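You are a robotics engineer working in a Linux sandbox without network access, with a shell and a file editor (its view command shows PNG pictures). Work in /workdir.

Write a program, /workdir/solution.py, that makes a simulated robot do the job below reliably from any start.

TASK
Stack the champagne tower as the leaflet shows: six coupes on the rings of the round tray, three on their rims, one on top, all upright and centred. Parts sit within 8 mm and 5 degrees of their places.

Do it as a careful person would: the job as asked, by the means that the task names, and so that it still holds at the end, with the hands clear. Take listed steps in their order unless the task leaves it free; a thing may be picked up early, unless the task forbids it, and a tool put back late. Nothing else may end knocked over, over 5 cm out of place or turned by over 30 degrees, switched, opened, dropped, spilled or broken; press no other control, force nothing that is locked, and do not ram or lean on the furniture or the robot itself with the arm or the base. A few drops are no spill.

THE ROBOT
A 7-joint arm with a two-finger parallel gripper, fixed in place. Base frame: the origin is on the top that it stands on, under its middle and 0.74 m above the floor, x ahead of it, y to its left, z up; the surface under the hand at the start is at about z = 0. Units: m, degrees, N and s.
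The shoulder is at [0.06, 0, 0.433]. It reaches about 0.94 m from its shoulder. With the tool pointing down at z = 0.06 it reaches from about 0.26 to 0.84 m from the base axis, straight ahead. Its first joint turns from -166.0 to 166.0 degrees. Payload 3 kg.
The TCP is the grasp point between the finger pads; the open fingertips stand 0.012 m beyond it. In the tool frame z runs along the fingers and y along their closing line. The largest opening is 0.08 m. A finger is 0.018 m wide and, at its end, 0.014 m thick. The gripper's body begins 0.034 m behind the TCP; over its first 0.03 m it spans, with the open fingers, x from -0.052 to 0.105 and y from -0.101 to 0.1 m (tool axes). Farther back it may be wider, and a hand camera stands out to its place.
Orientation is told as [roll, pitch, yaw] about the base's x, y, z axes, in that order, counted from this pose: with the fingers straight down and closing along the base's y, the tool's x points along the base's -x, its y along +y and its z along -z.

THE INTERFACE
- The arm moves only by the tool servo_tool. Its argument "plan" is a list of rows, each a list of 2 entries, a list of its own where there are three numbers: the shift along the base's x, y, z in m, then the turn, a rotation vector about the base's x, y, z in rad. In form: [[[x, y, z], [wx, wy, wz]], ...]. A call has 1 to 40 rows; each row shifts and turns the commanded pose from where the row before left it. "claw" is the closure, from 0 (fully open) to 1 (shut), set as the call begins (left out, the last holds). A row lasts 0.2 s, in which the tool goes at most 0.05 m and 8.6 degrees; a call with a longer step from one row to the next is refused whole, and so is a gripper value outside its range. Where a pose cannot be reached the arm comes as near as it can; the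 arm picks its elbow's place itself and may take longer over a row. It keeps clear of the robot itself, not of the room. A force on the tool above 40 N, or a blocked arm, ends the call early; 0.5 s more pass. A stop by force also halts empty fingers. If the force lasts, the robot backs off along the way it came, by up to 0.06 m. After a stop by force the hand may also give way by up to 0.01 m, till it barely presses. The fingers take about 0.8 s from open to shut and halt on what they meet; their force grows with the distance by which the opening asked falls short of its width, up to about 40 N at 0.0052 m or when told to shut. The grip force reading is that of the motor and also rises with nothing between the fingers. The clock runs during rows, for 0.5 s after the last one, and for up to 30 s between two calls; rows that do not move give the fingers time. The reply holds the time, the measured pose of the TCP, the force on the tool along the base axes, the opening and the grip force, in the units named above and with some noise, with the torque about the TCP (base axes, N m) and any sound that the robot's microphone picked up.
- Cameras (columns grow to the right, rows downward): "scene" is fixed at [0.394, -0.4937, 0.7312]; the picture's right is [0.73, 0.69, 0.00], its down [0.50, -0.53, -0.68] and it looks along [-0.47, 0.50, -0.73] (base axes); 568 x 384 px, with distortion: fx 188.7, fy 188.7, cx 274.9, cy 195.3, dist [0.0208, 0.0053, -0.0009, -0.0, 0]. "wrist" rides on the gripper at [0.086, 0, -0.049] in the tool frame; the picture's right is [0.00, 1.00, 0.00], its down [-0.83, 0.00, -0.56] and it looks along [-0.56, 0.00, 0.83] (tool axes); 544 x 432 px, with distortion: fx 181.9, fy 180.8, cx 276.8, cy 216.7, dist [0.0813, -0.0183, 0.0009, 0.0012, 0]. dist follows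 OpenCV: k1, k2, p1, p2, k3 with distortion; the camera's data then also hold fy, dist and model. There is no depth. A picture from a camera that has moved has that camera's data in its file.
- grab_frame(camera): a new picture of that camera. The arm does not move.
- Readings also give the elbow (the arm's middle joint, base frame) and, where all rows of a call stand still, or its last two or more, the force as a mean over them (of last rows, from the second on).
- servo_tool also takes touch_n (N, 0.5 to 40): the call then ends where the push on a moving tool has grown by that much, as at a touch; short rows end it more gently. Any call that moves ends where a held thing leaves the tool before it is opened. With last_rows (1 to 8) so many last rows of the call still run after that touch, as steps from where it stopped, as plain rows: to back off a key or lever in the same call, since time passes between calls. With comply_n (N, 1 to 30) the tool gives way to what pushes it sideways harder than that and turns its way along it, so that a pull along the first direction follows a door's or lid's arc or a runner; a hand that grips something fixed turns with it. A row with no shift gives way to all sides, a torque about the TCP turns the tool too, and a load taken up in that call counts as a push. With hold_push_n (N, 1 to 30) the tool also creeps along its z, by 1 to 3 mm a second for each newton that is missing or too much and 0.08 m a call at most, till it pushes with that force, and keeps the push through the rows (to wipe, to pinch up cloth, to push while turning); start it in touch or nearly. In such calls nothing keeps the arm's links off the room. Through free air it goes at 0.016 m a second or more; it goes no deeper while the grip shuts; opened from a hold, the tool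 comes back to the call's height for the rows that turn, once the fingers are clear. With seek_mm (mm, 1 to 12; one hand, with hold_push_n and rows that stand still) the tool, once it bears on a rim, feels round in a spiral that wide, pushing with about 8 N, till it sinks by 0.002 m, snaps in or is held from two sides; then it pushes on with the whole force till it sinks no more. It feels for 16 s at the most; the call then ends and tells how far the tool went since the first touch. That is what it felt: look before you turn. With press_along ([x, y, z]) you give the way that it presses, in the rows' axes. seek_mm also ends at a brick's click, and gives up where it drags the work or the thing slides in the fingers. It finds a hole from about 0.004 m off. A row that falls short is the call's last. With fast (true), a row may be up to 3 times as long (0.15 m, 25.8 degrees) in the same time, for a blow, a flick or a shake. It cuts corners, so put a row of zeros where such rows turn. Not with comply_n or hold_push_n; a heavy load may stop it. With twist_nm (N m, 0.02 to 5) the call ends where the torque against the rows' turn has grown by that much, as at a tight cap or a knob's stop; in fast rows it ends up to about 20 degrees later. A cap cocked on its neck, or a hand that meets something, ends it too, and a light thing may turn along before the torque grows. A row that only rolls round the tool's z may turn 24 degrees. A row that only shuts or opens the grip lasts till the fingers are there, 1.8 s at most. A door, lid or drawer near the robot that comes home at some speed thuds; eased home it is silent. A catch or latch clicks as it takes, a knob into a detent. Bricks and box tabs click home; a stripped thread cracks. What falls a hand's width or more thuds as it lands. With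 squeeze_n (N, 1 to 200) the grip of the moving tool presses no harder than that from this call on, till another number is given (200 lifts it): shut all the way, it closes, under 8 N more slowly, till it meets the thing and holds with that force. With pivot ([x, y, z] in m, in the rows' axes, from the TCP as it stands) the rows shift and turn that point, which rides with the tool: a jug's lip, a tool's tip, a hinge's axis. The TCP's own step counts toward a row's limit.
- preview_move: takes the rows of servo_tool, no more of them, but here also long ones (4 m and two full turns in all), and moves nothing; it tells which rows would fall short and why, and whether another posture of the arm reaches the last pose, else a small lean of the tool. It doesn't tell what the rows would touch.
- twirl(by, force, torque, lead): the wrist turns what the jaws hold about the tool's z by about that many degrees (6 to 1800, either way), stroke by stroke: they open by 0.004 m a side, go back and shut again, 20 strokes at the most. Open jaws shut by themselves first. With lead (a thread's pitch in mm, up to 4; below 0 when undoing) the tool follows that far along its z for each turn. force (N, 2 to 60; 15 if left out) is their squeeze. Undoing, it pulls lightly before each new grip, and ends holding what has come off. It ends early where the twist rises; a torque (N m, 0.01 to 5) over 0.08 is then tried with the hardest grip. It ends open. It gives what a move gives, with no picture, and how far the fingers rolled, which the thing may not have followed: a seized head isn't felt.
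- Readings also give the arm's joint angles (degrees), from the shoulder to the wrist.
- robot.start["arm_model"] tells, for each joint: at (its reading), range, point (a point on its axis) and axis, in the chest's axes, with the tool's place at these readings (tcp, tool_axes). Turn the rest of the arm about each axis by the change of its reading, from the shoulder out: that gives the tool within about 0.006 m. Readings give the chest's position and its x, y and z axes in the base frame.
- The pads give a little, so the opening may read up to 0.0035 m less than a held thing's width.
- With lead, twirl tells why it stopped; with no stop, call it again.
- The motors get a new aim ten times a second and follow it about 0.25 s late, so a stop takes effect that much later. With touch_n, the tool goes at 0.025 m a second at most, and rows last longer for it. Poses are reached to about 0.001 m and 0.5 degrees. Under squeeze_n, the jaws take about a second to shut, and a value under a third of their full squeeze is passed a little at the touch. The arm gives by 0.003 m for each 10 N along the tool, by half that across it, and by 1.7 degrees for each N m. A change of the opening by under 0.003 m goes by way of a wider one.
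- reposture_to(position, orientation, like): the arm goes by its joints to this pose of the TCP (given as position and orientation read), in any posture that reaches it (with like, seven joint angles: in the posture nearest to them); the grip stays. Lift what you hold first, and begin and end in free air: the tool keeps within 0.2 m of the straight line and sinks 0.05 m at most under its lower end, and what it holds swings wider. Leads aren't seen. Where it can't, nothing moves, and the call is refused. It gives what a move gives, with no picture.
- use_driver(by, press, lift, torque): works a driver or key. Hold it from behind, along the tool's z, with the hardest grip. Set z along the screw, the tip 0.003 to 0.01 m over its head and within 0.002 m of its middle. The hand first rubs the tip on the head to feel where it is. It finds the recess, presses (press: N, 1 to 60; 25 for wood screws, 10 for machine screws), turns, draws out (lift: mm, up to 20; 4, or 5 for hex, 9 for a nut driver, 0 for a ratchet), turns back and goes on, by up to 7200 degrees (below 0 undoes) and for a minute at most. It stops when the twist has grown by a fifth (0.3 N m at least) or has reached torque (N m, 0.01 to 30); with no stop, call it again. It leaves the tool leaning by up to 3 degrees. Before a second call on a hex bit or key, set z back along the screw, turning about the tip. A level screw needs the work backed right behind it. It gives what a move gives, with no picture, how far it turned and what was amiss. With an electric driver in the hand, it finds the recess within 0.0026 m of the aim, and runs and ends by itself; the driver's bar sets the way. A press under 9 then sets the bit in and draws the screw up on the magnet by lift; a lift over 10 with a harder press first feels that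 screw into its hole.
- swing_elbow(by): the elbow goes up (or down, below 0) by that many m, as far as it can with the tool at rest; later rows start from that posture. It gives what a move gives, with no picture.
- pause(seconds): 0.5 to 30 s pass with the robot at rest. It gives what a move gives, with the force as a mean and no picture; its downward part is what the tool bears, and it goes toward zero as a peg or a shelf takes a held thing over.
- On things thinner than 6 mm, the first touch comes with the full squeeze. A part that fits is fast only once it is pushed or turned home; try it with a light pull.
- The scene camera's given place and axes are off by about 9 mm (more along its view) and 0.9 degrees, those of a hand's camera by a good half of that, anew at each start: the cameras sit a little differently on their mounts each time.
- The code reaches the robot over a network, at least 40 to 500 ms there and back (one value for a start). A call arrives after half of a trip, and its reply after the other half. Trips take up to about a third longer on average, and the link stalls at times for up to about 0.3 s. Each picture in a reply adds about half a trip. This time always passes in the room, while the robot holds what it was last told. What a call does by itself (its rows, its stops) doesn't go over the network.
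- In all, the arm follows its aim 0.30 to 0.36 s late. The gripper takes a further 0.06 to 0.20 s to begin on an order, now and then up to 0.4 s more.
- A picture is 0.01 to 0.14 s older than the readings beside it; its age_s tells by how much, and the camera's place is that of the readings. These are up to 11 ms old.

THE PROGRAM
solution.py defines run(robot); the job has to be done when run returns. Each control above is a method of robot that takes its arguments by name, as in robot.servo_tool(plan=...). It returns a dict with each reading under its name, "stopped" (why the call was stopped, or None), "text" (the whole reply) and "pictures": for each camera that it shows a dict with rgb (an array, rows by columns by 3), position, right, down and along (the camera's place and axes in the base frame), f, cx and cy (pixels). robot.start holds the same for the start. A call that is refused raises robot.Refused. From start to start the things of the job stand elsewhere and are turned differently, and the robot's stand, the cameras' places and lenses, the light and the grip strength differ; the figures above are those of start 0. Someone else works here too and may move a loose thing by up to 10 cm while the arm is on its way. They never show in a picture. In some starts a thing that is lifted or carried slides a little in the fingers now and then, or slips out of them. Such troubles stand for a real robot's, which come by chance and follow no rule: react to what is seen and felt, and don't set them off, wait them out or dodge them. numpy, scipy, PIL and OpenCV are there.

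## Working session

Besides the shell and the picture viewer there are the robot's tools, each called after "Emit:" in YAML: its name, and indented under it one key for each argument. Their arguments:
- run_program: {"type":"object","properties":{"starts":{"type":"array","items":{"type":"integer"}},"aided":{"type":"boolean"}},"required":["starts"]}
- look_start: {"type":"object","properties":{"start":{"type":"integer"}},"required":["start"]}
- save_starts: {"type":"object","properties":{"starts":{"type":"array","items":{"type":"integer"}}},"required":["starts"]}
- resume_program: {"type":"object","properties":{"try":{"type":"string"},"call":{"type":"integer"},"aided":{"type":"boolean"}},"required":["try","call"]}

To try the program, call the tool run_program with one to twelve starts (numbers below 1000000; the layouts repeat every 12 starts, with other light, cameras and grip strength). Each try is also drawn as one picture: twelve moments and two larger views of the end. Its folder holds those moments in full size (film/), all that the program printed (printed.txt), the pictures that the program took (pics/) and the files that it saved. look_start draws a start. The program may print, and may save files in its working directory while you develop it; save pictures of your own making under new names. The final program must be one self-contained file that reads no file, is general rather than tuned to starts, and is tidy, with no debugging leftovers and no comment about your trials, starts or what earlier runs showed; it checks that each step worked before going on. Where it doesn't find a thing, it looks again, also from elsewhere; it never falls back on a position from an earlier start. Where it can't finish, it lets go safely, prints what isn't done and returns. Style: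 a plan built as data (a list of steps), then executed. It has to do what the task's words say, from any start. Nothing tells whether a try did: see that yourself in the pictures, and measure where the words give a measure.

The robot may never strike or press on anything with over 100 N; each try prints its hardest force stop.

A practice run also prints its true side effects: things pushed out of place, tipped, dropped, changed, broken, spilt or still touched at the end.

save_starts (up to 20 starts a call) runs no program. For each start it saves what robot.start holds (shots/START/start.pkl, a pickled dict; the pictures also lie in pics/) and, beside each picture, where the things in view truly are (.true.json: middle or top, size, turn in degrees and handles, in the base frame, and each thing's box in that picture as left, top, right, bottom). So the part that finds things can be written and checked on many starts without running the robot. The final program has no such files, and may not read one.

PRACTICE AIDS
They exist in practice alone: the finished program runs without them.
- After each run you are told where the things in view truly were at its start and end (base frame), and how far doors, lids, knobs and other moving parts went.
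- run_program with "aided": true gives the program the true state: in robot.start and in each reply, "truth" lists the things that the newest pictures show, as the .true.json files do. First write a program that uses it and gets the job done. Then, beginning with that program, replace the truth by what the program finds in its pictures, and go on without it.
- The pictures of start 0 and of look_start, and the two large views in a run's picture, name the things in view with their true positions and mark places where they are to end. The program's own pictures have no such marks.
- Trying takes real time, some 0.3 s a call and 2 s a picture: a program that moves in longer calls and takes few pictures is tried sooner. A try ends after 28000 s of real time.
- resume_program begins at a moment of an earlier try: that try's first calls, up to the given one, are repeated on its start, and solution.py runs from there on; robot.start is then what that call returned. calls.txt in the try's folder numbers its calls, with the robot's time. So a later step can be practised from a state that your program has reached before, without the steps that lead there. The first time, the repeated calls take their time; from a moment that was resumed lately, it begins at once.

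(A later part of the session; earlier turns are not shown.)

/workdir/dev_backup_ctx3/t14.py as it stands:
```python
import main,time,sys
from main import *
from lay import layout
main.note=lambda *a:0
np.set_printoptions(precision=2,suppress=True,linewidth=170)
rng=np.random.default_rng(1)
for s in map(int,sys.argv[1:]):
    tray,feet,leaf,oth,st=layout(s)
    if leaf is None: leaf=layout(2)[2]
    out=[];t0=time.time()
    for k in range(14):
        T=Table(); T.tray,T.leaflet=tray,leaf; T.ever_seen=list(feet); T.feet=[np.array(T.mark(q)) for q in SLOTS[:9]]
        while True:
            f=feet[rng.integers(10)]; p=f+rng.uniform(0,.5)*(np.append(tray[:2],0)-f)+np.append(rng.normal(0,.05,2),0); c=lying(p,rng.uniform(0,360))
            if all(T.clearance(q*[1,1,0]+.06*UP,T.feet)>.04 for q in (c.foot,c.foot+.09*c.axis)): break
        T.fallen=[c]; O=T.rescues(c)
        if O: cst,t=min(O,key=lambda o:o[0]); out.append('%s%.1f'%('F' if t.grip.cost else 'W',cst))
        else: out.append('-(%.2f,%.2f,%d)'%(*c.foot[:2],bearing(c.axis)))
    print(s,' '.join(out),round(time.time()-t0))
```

View /workdir/runs/021_start1/film.png

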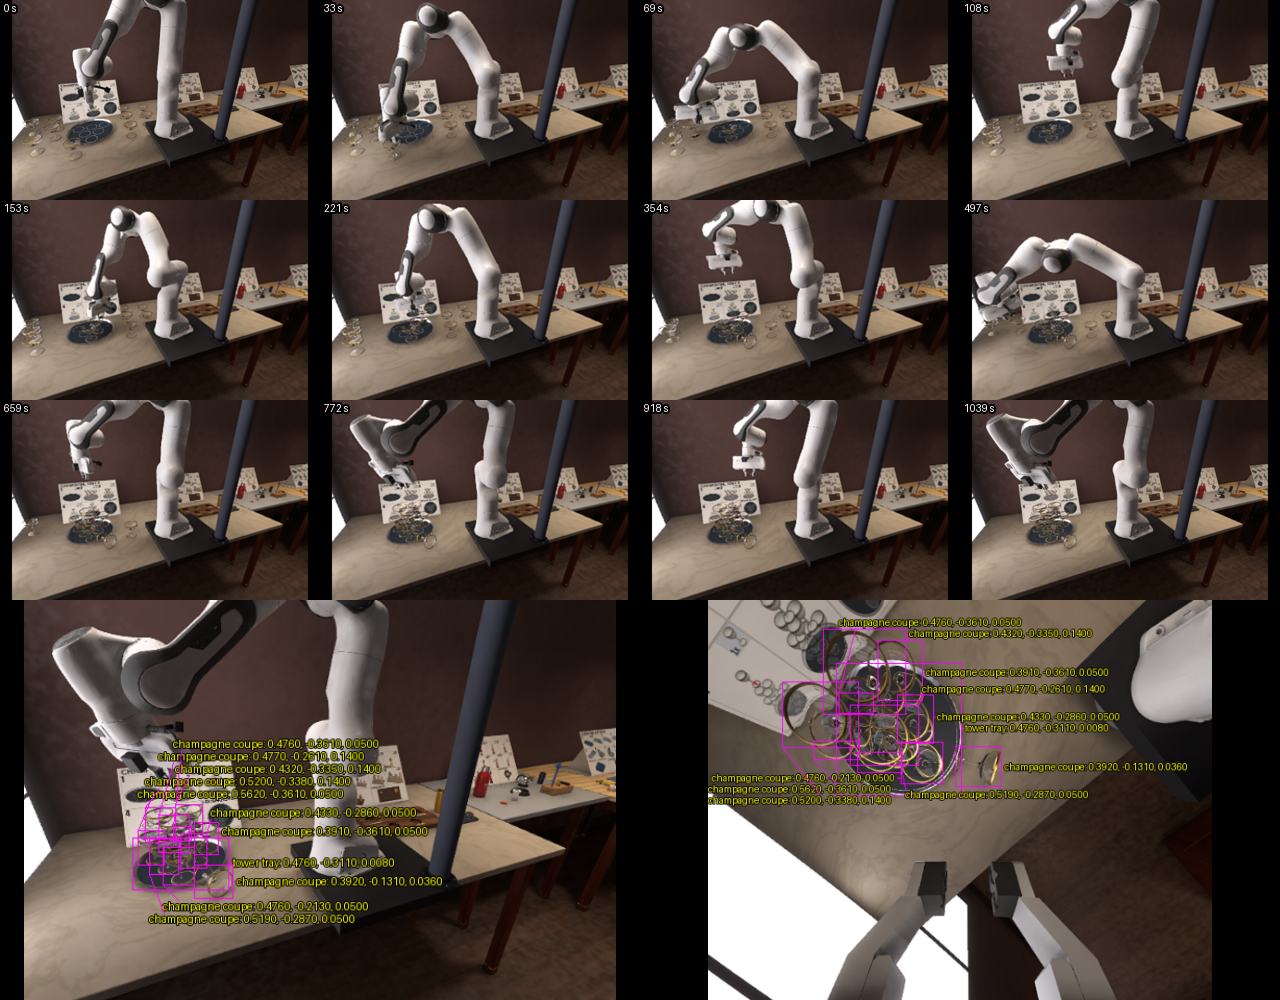

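```bash
cd /workdir && for s in 3 4 5 11 12; do echo "== $s"; grep -nE "SETBACK|refuge|INJECT|NEW champagne coupe|TEXT" runs/021_start$s/log.txt | grep -v "swing_elbow out of reach" | cut -c1-200 | head -32; done; grep -E "tray|leaflet" runs/021_start1/log.txt runs/021_start12/log.txt | cut -c1-250
```

```text
== 3
47:#47 INJECT slide
48:#47 SETBACK injected slide (0.5891 0.3259 0.1158) 0.0044
49:#47 refuge None
93:#96 INJECT slide
94:#96 SETBACK injected slide (0.4841 -0.0847 0.1162) 0.0041
95:#96 refuge None
143:#146 SETBACK the coupe slid in the fingers (0.5595 0.1918 0.1175) 0.0042
144:#146 refuge None
212:#226 INJECT drop
213:#229 SETBACK injected drop (0.7087 0.3895 0.1757) 0.0404
215:#233  NEW champagne coupe (0.756 0.449 0.045) 0
224:#242  NEW champagne coupe (0.364 -0.29 0.045) 0
226:#242 SETBACK the coupe is no longer where it was (0.4079 -0.1983 0.1317) 0.0224
277:#301 INJECT slide
278:#301 SETBACK injected slide (0.2886 -0.0954 0.1185) 0.0046
279:#301 refuge None
342:#367 INJECT slide
343:#367 SETBACK injected slide (0.8034 0.3054 0.1168) 0.0051
344:#367 refuge None
379:#407 SETBACK the coupe does not stand on its mark (0.6014 0.1569 0.227) 0.0227
== 4
55:#51 INJECT slide
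56:#51 SETBACK injected slide (0.4753 -0.0452 0.1159) 0.0051
57:#51 refuge ([ 0.4687 -0.0813 0. ] [0. 0. 1.])
62:#59  NEW champagne coupe (0.468 -0.081 0.045) 0
102:#98 INJECT slide
103:#98 SETBACK injected slide (0.5606 -0.0038 0.1146) 0.0045
104:#98 refuge ([ 0.4709 -0.0863 0. ] [0. 0. 1.])
111:#108  NEW champagne coupe (0.469 -0.088 0.045) 0
123:#119  NEW champagne coupe (0.409 -0.08 0.045) 0
125:#119 SETBACK the coupe is no longer where it was (0.5017 -0.0571 0.13) 0.0225
194:#190 INJECT drop
195:#193 SETBACK injected drop (0.6515 0.3039 0.1757) 0.0398
197:#197  NEW champagne coupe (0.64 0.352 0.036) 84
274:#271 INJECT slide
275:#271 SETBACK injected slide (0.376 0.0316 0.1176) 0.004
276:#271 refuge ([0.3317 0.0616 0. ] [0. 0. 1.])
281:#279  NEW champagne coupe (0.332 0.06 0.045) 0
311:#312  NEW champagne coupe (0.369 -0.152 0.036) 84
319:#319 SETBACK a coupe still lies on its side (0.5585 0.2758 0.3824) 0.0222
348:#351  NEW champagne coupe (0.292 -0.031 0.045) 0
367:#373 INJECT slide
368:#373 SETBACK injected slide (0.3487 0.0273 0.1166) 0.0046
369:#373 refuge None
== 5
45:#41 INJECT slide
46:#41 SETBACK injected slide (0.4524 -0.2765 0.1166) 0.004
47:#41 refuge None
95:#93 INJECT slide
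96:#93 SETBACK injected slide (0.2675 -0.4114 0.1169) 0.0047
97:#93 refuge None
187:#185 SETBACK the coupe is no longer where it was (0.769 -0.2469 0.1292) 0.022
202:#206 INJECT drop
203:#209 SETBACK injected drop (0.7699 -0.2481 0.176) 0.0403
205:#213  NEW champagne coupe (0.77 -0.298 0.036) 84
261:#265 INJECT slide
262:#265 SETBACK injected slide (0.2925 -0.2834 0.1191) 0.0044
263:#265 refuge ([ 0.2187 -0.302 0. ] [0. 0. 1.])
268:#273  NEW champagne coupe (0.22 -0.302 0.045) 0
329:#334 INJECT slide
330:#334 SETBACK injected slide (0.7636 -0.3891 0.1164) 0.0052
331:#334 refuge None
372:#380 SETBACK no coupe for the next place is in reach (0.6015 -0.1746 0.3789) 0.022
403:#417  NEW champagne coupe (0.248 -0.197 0.035) 84
410:#423 SETBACK a coupe still lies on its side (0.408 -0.2162 0.3802) 0.0222
444:#464  NEW champagne coupe (0.246 -0.155 0.045) 0
== 11
43:#42 INJECT slide
44:#42 SETBACK injected slide (0.3096 -0.0308 0.1175) 0.0049
45:#42 refuge None
93:#89 INJECT slide
94:#89 SETBACK injected slide (0.3249 -0.2266 0.1175) 0.0051
95:#89 refuge None
193:#188 INJECT drop
194:#191 SETBACK injected drop (0.4141 -0.3482 0.1759) 0.0401
196:#195  NEW champagne coupe (0.465 -0.347 0.045) 0
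251:#251 INJECT slide
252:#251 SETBACK injected slide (0.2796 0.0729 0.1182) 0.005
253:#251 refuge None
318:#319 INJECT slide
319:#319 SETBACK injected slide (0.2992 -0.357 0.1163) 0.0038
320:#319 refuge None
== 12
48:#43 INJECT slide
49:#43 SETBACK injected slide (0.42 0.1478 0.1177) 0.0045
50:#43 refuge None
94:#89 INJECT slide
95:#89 SETBACK injected slide (0.3399 0.1625 0.117) 0.005
96:#89 refuge None
222:#219 INJECT drop
223:#222 SETBACK injected drop (0.1689 -0.2396 0.1786) 0.04
227:#228  NEW champagne coupe (0.058 -0.297 0.036) 84
263:#263 INJECT slide
264:#263 SETBACK injected slide (0.3919 0.2754 0.1164) 0.0039
265:#263 refuge None
333:#335 SETBACK no coupe for the next place is in reach (0.3738 -0.1062 0.3801) 0.0225
341:#343 SETBACK no coupe for the next place is in reach (0.4468 -0.1435 0.381) 0.0225
349:#351 SETBACK no coupe for the next place is in reach (0.4477 -0.1405 0.381) 0.0225
357:#359 SETBACK no coupe for the next place is in reach (0.3808 -0.0844 0.3819) 0.0225
366:#368 SETBACK no coupe for the next place is in reach (0.3885 0.0448 0.3795) 0.0225
375:#377 SETBACK no coupe for the next place is in reach (0.3812 -0.0758 0.3807) 0.0225
384:#386 SETBACK no coupe for the next place is in reach (0.378 -0.082 0.3785) 0.0225
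392:#394 SETBACK no coupe for the next place is in reach (0.3687 -0.1127 0.3797) 0.0225
400:#402 SETBACK no coupe for the next place is in reach (0.3809 -0.0726 0.3821) 0.0225
409:#411 SETBACK no coupe for the next place is in reach (0.4451 -0.1415 0.3788) 0.0225
runs/021_start1/log.txt:#11 tray [ 0.5 -0.3 89.9] [-1.1 2.6 11. -0.3 -0.3 -0. ] [1. 1. 1. 1. 1.] 0.6645
runs/021_start1/log.txt:#11 leaflet ([ 0.4553 -0.4854 0. ] [ 0.0175 -0.9998 0. ])
runs/021_start1/log.txt:#29 tray again 0.00052 1
runs/021_start1/log.txt:#56 tray again 0.0002843 1
runs/021_start1/log.txt:#69 tray again 0.0001288 1
runs/021_start1/log.txt:#90 tray again 0.0003638 0.8833
runs/021_start1/log.txt:#112 tray again 0.0005563 0.9979
runs/021_start1/log.txt:#136 tray again 0.0005807 0.8917
runs/021_start1/log.txt:#159 tray again 0.0004832 0.9583
runs/021_start1/log.txt:#226 tray again 0.0005794 0.775
runs/021_start1/log.txt:#300 tray again 0.0004528 0.75
runs/021_start12/log.txt:#13 tray [ 0.3 -0. 65.5] [ 3.6 5.3 2.2 0.1 -0.1 0.4] [0.9722 1. 1. 1. 1. ] 0.7022
runs/021_start12/log.txt:#13 leaflet ([ 0.4891 -0.039 0. ] [1. 0. 0.])
runs/021_start12/log.txt:#35 tray again 0.0008404 0.8917
runs/021_start12/log.txt:#57 tray again 5.223e-05 1
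runs/021_start12/log.txt:#81 tray again 0.0008346 1
runs/021_start12/log.txt:#104 tray again 0.0001693 1
runs/021_start12/log.txt:#129 tray again 0.001992 0.75
runs/021_start12/log.txt:#147 tray again 0.0007306 0.9333
runs/021_start12/log.txt:#172 tray again 0.0007606 0.825
runs/021_start12/log.txt:#197 tray again 0.001976 0.6833
```

View /workdir/runs/021_start12/film.png

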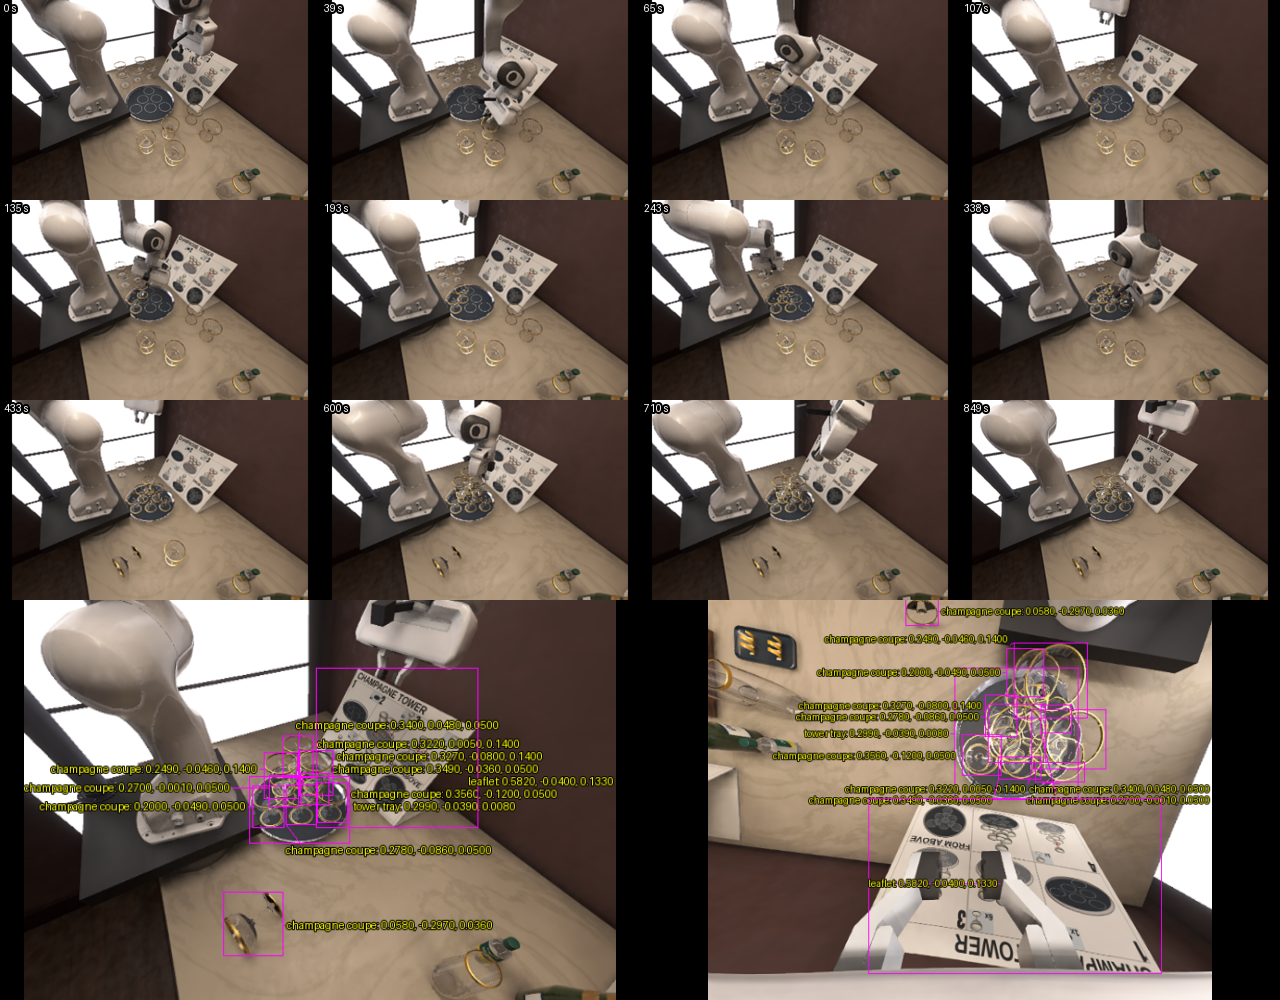

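```bash
cd /workdir/dev && cat t20.py; cat lay.py
```

```text
from t14 import *
for s in map(int,sys.argv[1:]):
    out=[];t0=time.time()
    for case in cases(s)[1::4]:
        for k in range(2):
            T,c=table(case); r=''
            if k: T.feet=[np.array(T.mark(q)) for q in SLOTS[:9]]
            for step in range(2):
                O=T.rescues(c,9)
                if not O: r+='-'; break
                cst,t=min(O,key=lambda o:o[0]); r+='%s%.0f'%('F' if t.grip.cost else 'W',cst-t.grip.cost)
                if not t.grip.cost: break
                c=t.target; T.fallen=[c]
            out.append(r+(' |' if k else ''))
    print(s,' '.join(out),round(time.time()-t0),flush=True)
import pickle,json,glob,numpy as np
def layout(s):
    """true tray(x,y,corner bearing), coupe feet, leaflet(edge,into), others, start"""
    st=pickle.load(open(f'../shots/{s}/start.pkl','rb')); T={}
    for f in glob.glob(f'../shots/{s}/pics/*.true.json'):
        for t in json.load(open(f))['things']: T[tuple(t['centre'])]=t
    for k in (s+12,):
        for f in glob.glob(f'../runs/006_start{k}/snap*.pkl'):
            for t in pickle.load(open(f,'rb'))[0].get('truth',[]):
                if 'coupe' not in t['name']: T[tuple(t['centre'])]=t
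    T=list(T.values()); tr=[t for t in T if 'tray' in t['name']][0]
    lf=[t for t in T if t['name']=='leaflet']
    feet=[np.array(t['centre'])*[1,1,0] for t in T if 'coupe' in t['name']]
    if lf:
        a=np.radians(lf[0]['yaw']+90); into=np.array([np.cos(a),np.sin(a),0]); leaf=(np.array(lf[0]['centre'])*[1,1,0]-0.0965*into,into)
    else: leaf=None
    return np.array([*tr['centre'][:2],(tr['yaw']-90)%120]),feet,leaf,[t for t in T if t['name'] not in('leaflet','tower tray','champagne coupe')],st
```

```bash
cd /workdir && python3 - <<'E'
from PIL import Image
import glob
ims=[Image.open(glob.glob(f'shots/{s}/pics/*scene.png')[0]).convert('RGB') for s in range(12)]
w,h=ims[0].size
W=Image.new('RGB',(3*w,4*h))
for i,im in enumerate(ims): W.paste(im,((i%3)*w,(i//3)*h))
W.resize((int(3*w*0.9),int(4*h*0.9))).save('/tmp/all_scene.png')
E
cat dev/t14.py; cat dev/t19.py
```

```text
import main,time,sys,copy,pickle,os
from main import *
from lay import layout
main.note=lambda *a:0
np.set_printoptions(precision=2,suppress=True,linewidth=170)
def cases(s,n=3):
    f=f'cases_{s}.pkl'
    if os.path.exists(f): return pickle.load(open(f,'rb'))
    rng=np.random.default_rng(s)
    tray,feet,leaf,oth,st=layout(s)
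    if leaf is None: leaf=layout(2)[2]
    T=Table(); T.tray,T.leaflet=tray,leaf; T.feet=feet; T.ever_seen=list(feet); out=[]
    for slot in T.open_slots():
        c,t=min(T.transfers(slot),key=lambda o:o[0])
        a=holding_pose(t.source,t.grip.held,t.pick_axes);b=holding_pose(t.target,t.grip.held,t.put_axes)
        r=T.route(raised(a,.03),raised(b,OVER_RIMS),t.grip.held,t.source.foot); T.remove(t.source)
        for k in range(n):
            for _ in range(500):
                h=hanging(r[rng.integers(len(r))] if k else raised(a,.03),t.grip.held).foot; ang=rng.uniform(0,360)
                p=h*[1,1,0]+np.append(rng.normal(0,.015+.4*h[2],2),0); c=lying(p,ang)
                if all(T.clearance(q*[1,1,0]+.06*UP,T.feet)>.04 and (apart(q[:2],tray[:2])>TRAY_RADIUS+.03) for q in (c.foot,c.foot+.09*c.axis)): break
            out.append((tray,leaf,list(T.ever_seen),list(T.feet),tuple(c)))
        T.add(t.target)
    pickle.dump(out,open(f,'wb')); return out
def table(case):
    T=Table(); T.tray,T.leaflet,T.ever_seen,T.feet,c=case; c=Coupe(*c); T.fallen=[c]; return T,c
if __name__=='__main__':
  for s in map(int,sys.argv[1:]):
    out=[];t0=time.time()
    for case in cases(s):
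        T,c=table(case)
        b=[min((T.easiest(c,g,c.foot,1)+[(99,0)])[0][0] for g in G) for G in (RIGHTING_GRIPS,FOOT_GRIPS)]
        out.append('%.0f/%.0f'%(min(b[0],99),min(b[1],99)))
    print(s,' '.join(out),round(time.time()-t0))
from t14 import *
rows=[]
for s in range(12):
    for case in cases(s):
        T,c=table(case); r=[]
        for k in range(3):
            if k==1: T.feet=[np.array(T.mark(q)) for q in SLOTS[:9]]
            if k==2: T.overhang=lambda p:np.zeros(p.shape[:-1])
            r+=[min((T.easiest(c,g,c.foot,1)+[(99,0)])[0][0] for g in G) for G in (RIGHTING_GRIPS,FOOT_GRIPS)]
        rows.append(r)
R=np.array(rows)
for th in (3,5,8,12):
    print(th,'now W/F',(R[:,:2]<th).mean(0),'end W/F',(R[:,2:4]<th).mean(0),'any',(R[:,:4].min(1)<th).mean(),'no overhang',(R[:,4:]<th).mean(0),(R.min(1)<th).mean())
```

View /tmp/all_scene.png

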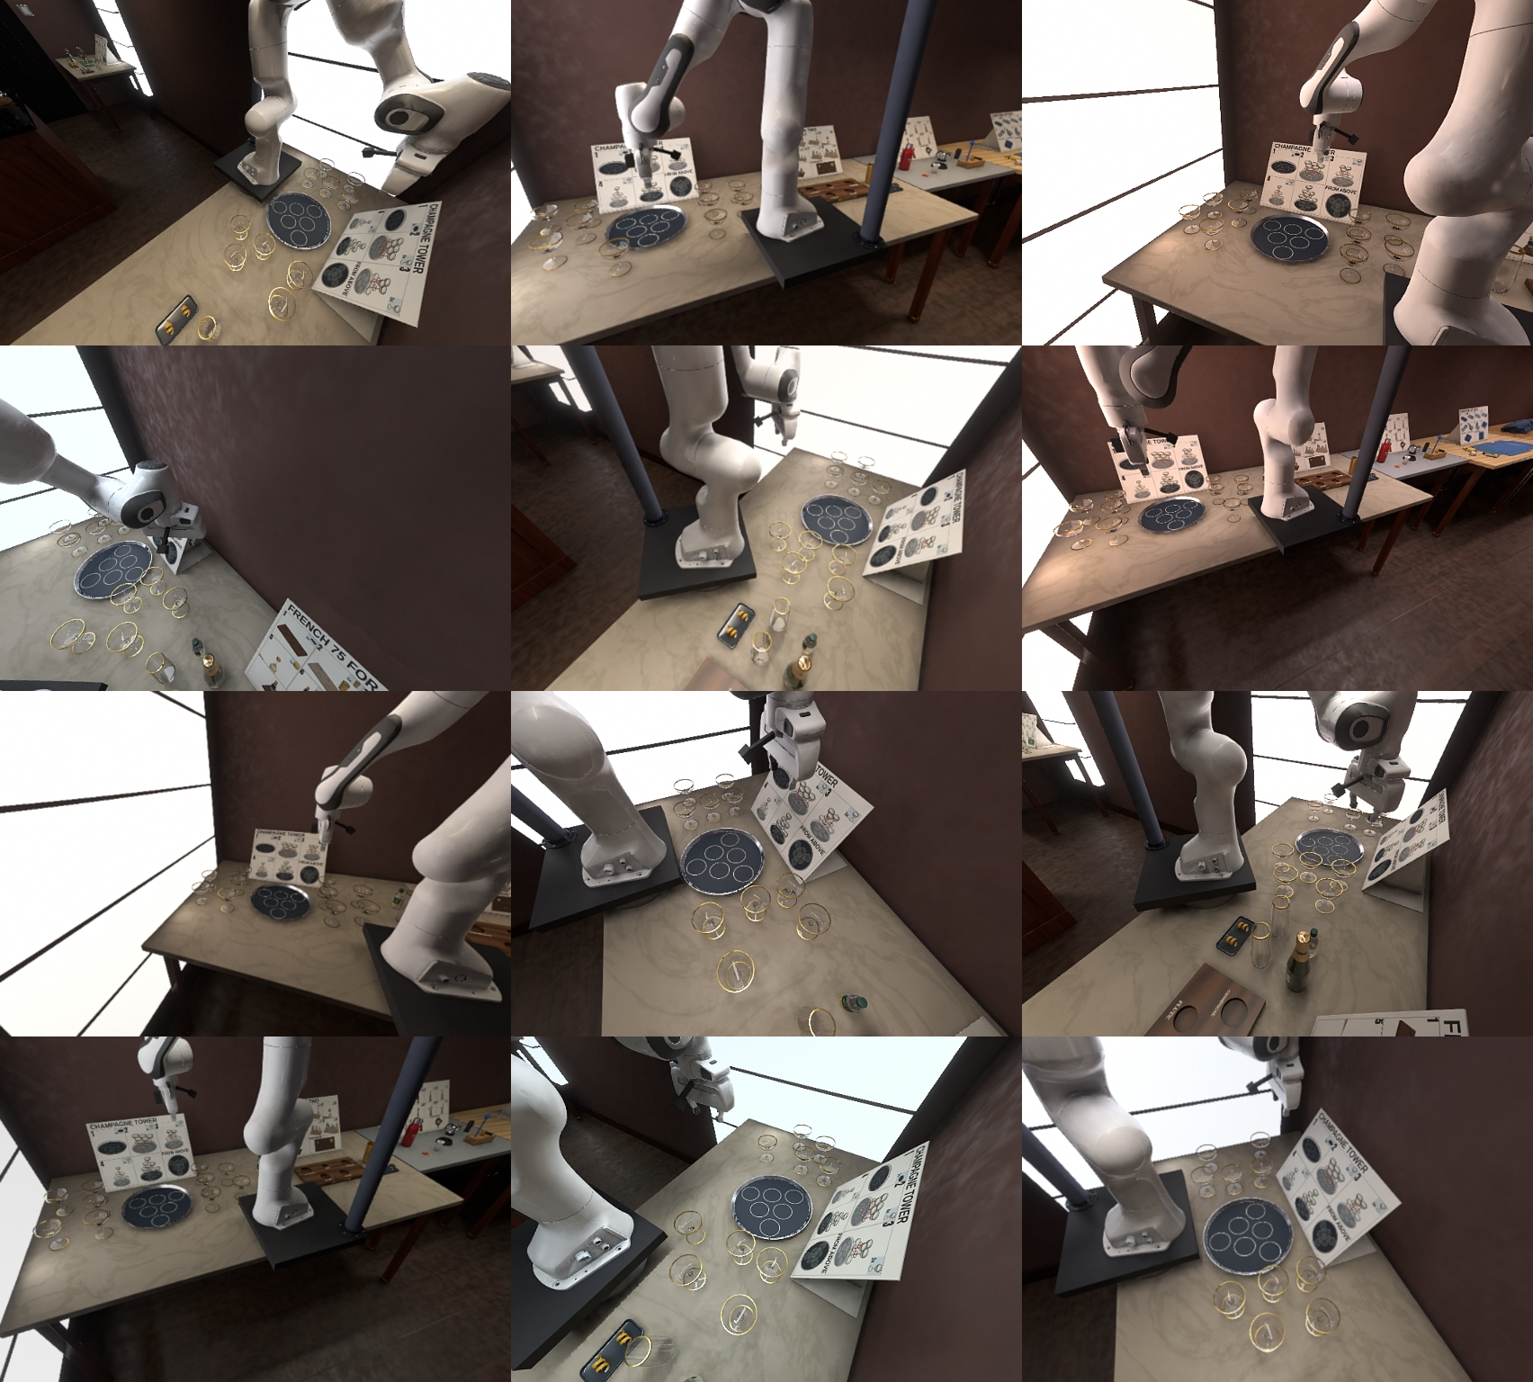

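```bash
cd /workdir && grep -E "SETBACK.*(left the tool|slipped out)" runs/*/log.txt | sed -E 's/stopped in row ([0-9]+): the held thing left the tool; the commanded pose is now the measured one/LEFT row \1/' | cut -c1-150; cat dev/p2.py
```

```text
runs/013_start29/log.txt:#189 SETBACK LEFT row 18 (0.3763 -0.33 0.2498) 0.0001
runs/014_start1/log.txt:#21 SETBACK LEFT row 7 (0.5452 -0.1335 0.1358) 0
runs/017_start41/log.txt:#138 SETBACK LEFT row 11 (0.447 -0.4028 0.2067) 0
runs/021_start1/log.txt:#171 SETBACK LEFT row 11 (0.4036 -0.3477 0.2086) 0
runs/021_start1/log.txt:#239 SETBACK LEFT row 22 (0.7691 -0.3157 0.2055) 0

# ---------------------------------------------------------------------------------------- seeing

Ring = namedtuple("Ring", "paint centre axis radius")
CONTRAST = {"gold": 0.10, "light": 0.25}    # what a painted line surely has over its ground
TRUST = 0.15                                # so much less of a coupe need show where one is known to be


class View:
    """A picture with its camera, as maps of goldenness and of lightness."""

    def __init__(self, picture):
        rgb = np.asarray(picture["rgb"], np.float32) + 12
        self.maps = {"gold": np.log(rgb[..., :2].mean(axis=2) / rgb[..., 2]),
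                     "light": np.log(rgb.mean(axis=2))}
        axes = np.stack([picture["right"], picture["down"], picture["along"]], axis=1)
        self.axes = Rotation.from_matrix(axes).as_matrix()
        self.position = np.array(picture["position"], float)
        self.focal = np.array([picture["f"], picture.get("fy", picture["f"])])
        self.middle = np.array([picture["cx"], picture["cy"]])
        self.dist = [float(k) for k in picture.get("dist", np.zeros(5))]

    def mounted(self, error):
        """The same view with the camera shifted (mm) and turned (degrees) in its own axes."""
        view = copy.copy(self)
        view.position = self.position + self.axes @ error[:3] / 1000
        view.axes = self.axes @ turn(np.radians(error[3:]))
        return view

    def riding(self, pose):
        """The same view, told in the frame of the tool that stood at this pose."""
        view = copy.copy(self)
        view.position, view.axes = (self.position - pose.position) @ pose.axes, pose.axes.T @ self.axes
        return view

    def filtered(self, function):
        view = copy.copy(self)
        view.maps = {paint: function(level) for paint, level in self.maps.items()}
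        return view

    def project(self, points):
        """Pixels of points; what lies behind or far beside the lens lands outside the picture."""
        local = (points - self.position) @ self.axes
        depth = np.maximum(local[..., 2], np.hypot(local[..., 0], local[..., 1]) / 2 + 1e-6)
        x, y = local[..., 0] / depth, local[..., 1] / depth
        k1, k2, p1, p2, k3 = self.dist
        r2 = x * x + y * y
        gain = 1 + r2 * (k1 + r2 * (k2 + r2 * k3))
        bent = np.stack([x * gain + 2 * p1 * x * y + p2 * (r2 + 2 * x * x),
                         y * gain + 2 * p2 * x * y + p1 * (r2 + 2 * y * y)], axis=-1)
        return np.where(local[..., 2:] > 0, bent * self.focal + self.middle, -100.0)

    def shows(self, points):
        """How well points show: 1 if near and well inside the picture, above the fingers."""
        share = self.project(points) / self.maps["light"].shape[::-1]
        inside = ((share > (0.13, 0.16)) & (share < (0.87, 0.62))).all(axis=-1)
        return inside * np.minimum(0.45 / np.linalg.norm(points - self.position, axis=-1), 1.0) ** 2

    def sample(self, paint, pixels):
        """A map's values at a table of pixels, NaN outside the picture."""
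        return cv2.remap(self.maps[paint], pixels.astype(np.float32), None, cv2.INTER_LINEAR,
                         borderMode=cv2.BORDER_CONSTANT, borderValue=np.nan)

    def pixel_size(self, point):
        """How many metres a pixel spans at this point."""
        return np.linalg.norm(point - self.position) / self.focal[0]


class Grid:
    """A square of points seen from above."""

    def __init__(self, centre, half, step):
        self.step = step
        ticks = np.arange(-half, half, step)
        self.flat = np.stack(np.meshgrid(centre[0] + ticks, centre[1] + ticks, [0.0],
                                         indexing="ij"), axis=-1)[:, :, 0]

    def at(self, height):
        return self.flat + height * UP

    def shifted(self, values, offset):
        """For each point, the value that lies this far from it."""
        shift = np.float32([[1, 0, -offset[1] / self.step], [0, 1, -offset[0] / self.step]])
        return cv2.warpAffine(values, shift, values.shape[::-1])

    def ring_votes(self, view, paint, height, radius, side):
        """For each point, the share of a level ring round it that shows as a painted line."""
        level = view.sample(paint, view.project(self.at(height)))
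        votes = np.zeros_like(level)
        ways = heading(np.arange(0.0, 360.0, 15.0))
        for way in ways:
            ground = np.maximum(self.shifted(level, -side * way), self.shifted(level, side * way))
            line = np.nan_to_num(np.clip((level - ground) / CONTRAST[paint], 0, 1))
            votes += self.shifted(line, radius * way)
        return votes / len(ways)

    def peaks(self, votes, least, spacing):
        """The points with the most votes, best first."""
        votes, found = votes.copy(), []
        while votes.max() >= least:
            found.append(self.flat[np.unravel_index(votes.argmax(), votes.shape)])
            votes[apart(self.flat, found[-1]) < spacing] = 0
        return found


def ring_points(ring, count=60):
    across = unit(np.cross(ring.axis, [1.0, 0.01, 0.02]))
    plane = np.stack([across, np.cross(ring.axis, across)])
    return ring.centre + ring.radius * heading(np.arange(count) * 360.0 / count)[:, :2] @ plane


def trace(view, ring, reach):
    """Looks across a ring, up to reach (mm) off, for the rising and falling edge of its line.

    Gives the pixels found, the normals that turn a pixel offset into mm, and which ones count.
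    """
    points = ring_points(ring)
    pixels = view.project(points)
    along = np.roll(pixels, -1, axis=0) - np.roll(pixels, 1, axis=0) + 1e-9
    normal = unit(along[:, ::-1] * [1, -1])
    slopes = [((view.project(points + nudge) - pixels) * normal).sum(axis=1)
              for nudge in np.eye(3) / 1000]
    scale = np.clip(np.linalg.norm(slopes, axis=0), 0.6, 8.0)[:, None]
    fine, margin = 4, 28
    half = int(reach * fine)
    offsets = np.arange(-half - margin, half + margin + 1) / fine
    profile = view.sample(ring.paint, pixels[:, None] + offsets[:, None] * (scale * normal)[:, None])
    inside = np.isfinite(profile).all(axis=1)
    rise = 2.5 * fine * ndimage.gaussian_filter1d(np.nan_to_num(profile), 0.6 * fine, order=1)
    centres = np.arange(margin, margin + 2 * half + 1)
    strength = np.max([np.maximum(rise[:, centres - k], 0) * np.maximum(-rise[:, centres + k], 0)
                       for k in range(4, 14)], axis=0) ** 0.5
    best = (strength * (1 - 0.4 * (offsets[centres] / reach) ** 2)).argmax(axis=1)
    clear = strength[np.arange(len(best)), best] > 0.6 * CONTRAST[ring.paint]
    return pixels + offsets[centres[best], None] * scale * normal, normal / scale, inside & clear


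def fit_rings(model, guess, leeway, reaches):
    """Adjusts the numbers in guess till the (view, ring) pairs of model lie on their lines.

    Gives the numbers, and for each pair the share of the ring that agrees with them.
    """
    guess = np.array(guess, float)
    steps = np.zeros(len(guess))

    def misses(steps, traces):
        return [((view.project(ring_points(ring)) - found) * normal).sum(axis=1)[clear]
                for (view, ring), (found, normal, clear) in zip(model(guess + steps * leeway), traces)]

    for reach in reaches:
        traces = [trace(view, ring, reach) for view, ring in model(guess + steps * leeway)]
        steps = least_squares(lambda s: np.concatenate(misses(s, traces) + [s]), steps,
                              loss="cauchy", f_scale=reach / 5, max_nfev=12).x
    shares = [np.sum(np.abs(miss) < 1.2) / len(clear)
              for miss, (_, _, clear) in zip(misses(steps, traces), traces)]
    return guess + steps * leeway, np.array(shares)


def tray_rings(tray):
    return [Ring("light", place, UP, RING_RADIUS) for place in tower_places(tray)[0]]


def coupe_rings(foot, axis=UP):
    return [Ring("gold", foot + height * axis, axis, radius) for height, radius in (RIM_BAND, FOOT_BAND)]


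def spot_tray(view, centre, half):
    """Searches one view for the pattern of six rings. Gives the tray and how well it shows."""
    grid = Grid(centre, half, 0.003)
    side = np.clip(2.2 * view.pixel_size(np.append(centre[:2], 0.0)), 0.006, 0.011)
    votes = grid.ring_votes(view, "light", TRAY_FLOOR, RING_RADIUS, side)
    votes = np.maximum(cv2.dilate(votes, np.ones((3, 3))) - cv2.blur(votes, (11, 11)), 0)
    best = (None, 0.0)
    for angle in np.arange(0.0, 120.0, 3.0):
        total = np.mean([grid.shifted(votes, place) for place in tower_places([0, 0, angle])[0]], axis=0)
        if total.max() > best[1]:
            x, y, _ = grid.flat[np.unravel_index(total.argmax(), total.shape)]
            best = (np.array([x, y, angle]), total.max())
    return best


def calibrate(views, tray):
    """Finds the tray and the error of the hand camera's mount from views of the tray's rings."""
    def model(numbers):
        rings = tray_rings(numbers[:3])
        return [(view, ring) for view in (v.mounted(numbers[3:]) for v in views) for ring in rings]

    leeway = np.array([0.02, 0.02, 5, 6, 6, 6, 1, 1, 1])
    numbers, shares = fit_rings(model, np.append(tray, np.zeros(6)), leeway, (9, 6, 3, 2))
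    return numbers[:3], numbers[3:], shares.reshape(len(views), -1).mean(axis=1)


def tray_stays(views, tray):
    """Whether the tray is still at this place; two of its rings must show well in each view."""
    def model(numbers):
        return [(view, ring) for view in views for ring in tray_rings(numbers)]

    found, shares = fit_rings(model, tray, np.array([0.005, 0.005, 3.0]), (3, 2))
    shift = apart(tower_places(found)[0], tower_places(tray)[0]).max()
    note("tray again", shift, np.sort(shares)[-2 * len(views):].mean())
    return shift < 0.004 and np.sort(shares)[-2 * len(views):].mean() > 0.45


def measure_coupe(views, coupe, reaches=(5, 3, 2)):
    """Refines the place of a coupe at rest. Gives it, and the shares of rim and foot per view."""
    def moved(numbers):
        return Coupe(coupe.foot + [numbers[0], numbers[1], 0.0], turn(numbers[2] * UP) @ coupe.axis)

    numbers, shares = fit_rings(lambda n: [(view, ring) for view in views for ring in coupe_rings(*moved(n))],
                                np.zeros(3), np.array([0.01, 0.01, 0.15]), reaches)
    return moved(numbers), shares.reshape(-1, 2)


def coupe_votes(views, grid, height):
    """For each point, how well an upright coupe shows there in its two best views."""
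    votes = [0.65 * grid.ring_votes(view, "gold", height + RIM_BAND[0], RIM_BAND[1], 0.006)
             + 0.35 * grid.ring_votes(view, "gold", height + FOOT_BAND[0], FOOT_BAND[1], 0.006)
             for view in views]
    return np.sort(votes, axis=0)[-2:].mean(axis=0)


def find_coupes(views, centre, half, height, known):
    """What may be upright coupes at this height within a square, each with how well it shows."""
    grid = Grid(centre, half + 0.05, 0.002)
    guesses = [(foot, TRUST) for foot in known if np.isclose(foot[2], height)]
    guesses += [(peak + height * UP, 0.0) for peak in grid.peaks(coupe_votes(views, grid, height), 0.3, 0.05)]
    found = []
    for foot, trust in guesses:
        coupe, shares = measure_coupe(views, Coupe(foot, UP))
        found.append((trust + np.sort(shares @ [0.65, 0.35])[-2:].mean(), coupe))
    return found


def stands_apart(foot, feet):
    return all(np.linalg.norm(foot - other) > 0.07 for other in feet)


def best_apart(found, least):
    """The coupes that show well enough, best first, each only once."""
    coupes = []
    for quality, coupe in sorted(found, key=lambda item: -item[0]):
        if quality > least and stands_apart(coupe.foot, [other.foot for other in coupes]):
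            coupes.append(coupe)
    return coupes


def count_coupes(views, tray, known):
    """The feet of the coupes on the table, on the tray and on each other; ten at the most."""
    def off_middle(item):
        return apart(item[1].foot[:2], tray[:2])

    found = [item for item in find_coupes(views, tray, 0.6, 0.0, known) if off_middle(item) > TRAY_RADIUS]
    for places, half in zip(tower_places(tray), (TRAY_RADIUS, 0.08, 0.03)):
        tier = [item for item in find_coupes(views, tray, half, places[0, 2], known) if off_middle(item) <= half]
        found += tier
        if len(best_apart(tier, 0.43)) < 2:
            break
    note("count", [round(q, 2) for q, f in sorted(found, key=lambda item: -item[0]) if any(f is g for g in best_apart(found, 0.43))])
    return [coupe.foot for coupe in best_apart(found, 0.43)[:len(SLOTS)]]


def measure_tilted(views, coupe, reaches=(6, 4, 2, 2)):
    """Refines the place and the axis of a coupe. Gives it, and the shares of rim and foot per view."""
    across = unit(np.cross(coupe.axis, [1.0, 0.01, 0.02]))
    ways = np.stack([across, np.cross(coupe.axis, across)])
    rim = coupe.foot + COUPE_HEIGHT * coupe.axis

    def moved(numbers):
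        axis = unit(coupe.axis + numbers[3:] @ ways)
        return Coupe(rim + numbers[:3] - COUPE_HEIGHT * axis, axis)

    numbers, shares = fit_rings(lambda n: [(view, ring) for view in views for ring in coupe_rings(*moved(n))],
                                np.zeros(5), np.array([0.01, 0.01, 0.01, 0.15, 0.15]), reaches)
    return moved(numbers), shares.reshape(-1, 2)


def measure_held(view, coupe, pose):
    """Finds a held coupe that may have slid down, or swung about the closing line, from how it hung."""
    def attempt(drop, swing):
        swung = turn(np.radians(swing) * pose.axes[:, 1])
        foot = pose.position + swung @ (coupe.foot - pose.position) - drop * UP
        return measure_tilted([view], Coupe(foot, swung @ coupe.axis))

    found = [attempt(0.0, 0.0)]
    if found[0][1].sum() < 1.3:
        found += [attempt(drop, swing) for drop in (0.0, 0.007, 0.014) for swing in (-16, -8, 0, 8, 16)]
    return max(found, key=lambda result: result[1].sum())


def find_fallen(views, tray, feet, known):
    """The coupes that lie on their sides, as many as are missing from those that stand."""
    def lines(level):
        return np.clip(cv2.dilate(level - cv2.medianBlur(level, 5), np.ones((3, 3))) / CONTRAST["gold"], 0, 1)

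    grid = Grid(tray, 0.7, 0.004)
    model = np.vstack([ring_points(ring, 16) for ring in coupe_rings(*lying(np.zeros(3), 0.0))])
    model = (model - COUPE_HEIGHT / 2 * heading(0.0)).round(3)
    levels = [{height: np.nan_to_num(view.sample("gold", view.project(grid.at(height)))) for height in set(model[:, 2])}
              for view in (view.filtered(lines) for view in views)]

    def votes_for(angle):
        points = model @ turn(np.radians(angle) * UP).T
        each = [np.mean([grid.shifted(level[height], point) for point, height in zip(points, model[:, 2])], axis=0)
                for level in levels]
        return np.sort(each, axis=0)[-3:].mean(axis=0)

    angles = np.arange(0.0, 360.0, 10.0)
    free = np.all([apart(grid.flat, foot) > 0.06 for foot in feet] + [np.ones(grid.flat.shape[:2])], axis=0)
    votes = np.array([votes_for(angle) for angle in angles]) * free
    guesses, found = [(coupe, TRUST) for coupe in known], []
    for peak in grid.peaks(votes.max(axis=0), 0.35, 0.07)[:6]:
        angle = angles[votes[:, apart(grid.flat, peak) < grid.step / 2].argmax()]
        guesses.append((lying(peak - COUPE_HEIGHT / 2 * heading(angle), angle), 0.0))
    for guess, trust in guesses:
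        coupe, shares = measure_tilted(views, guess)
        floor = TRAY_FLOOR if apart(coupe.foot[:2], tray[:2]) < TRAY_RADIUS else 0.0
        found.append((trust + np.sort(shares @ [0.65, 0.35])[-3:].mean(),
                      lying(np.append(coupe.foot[:2], floor), bearing(coupe.axis))))
    note("fallen", [(q, c.foot + 0.045 * c.axis, bearing(c.axis)) for q, c in sorted(found, key=lambda item: -item[0])[:3]])
    return best_apart(found, 0.47)[:len(SLOTS) - len(feet)]
```

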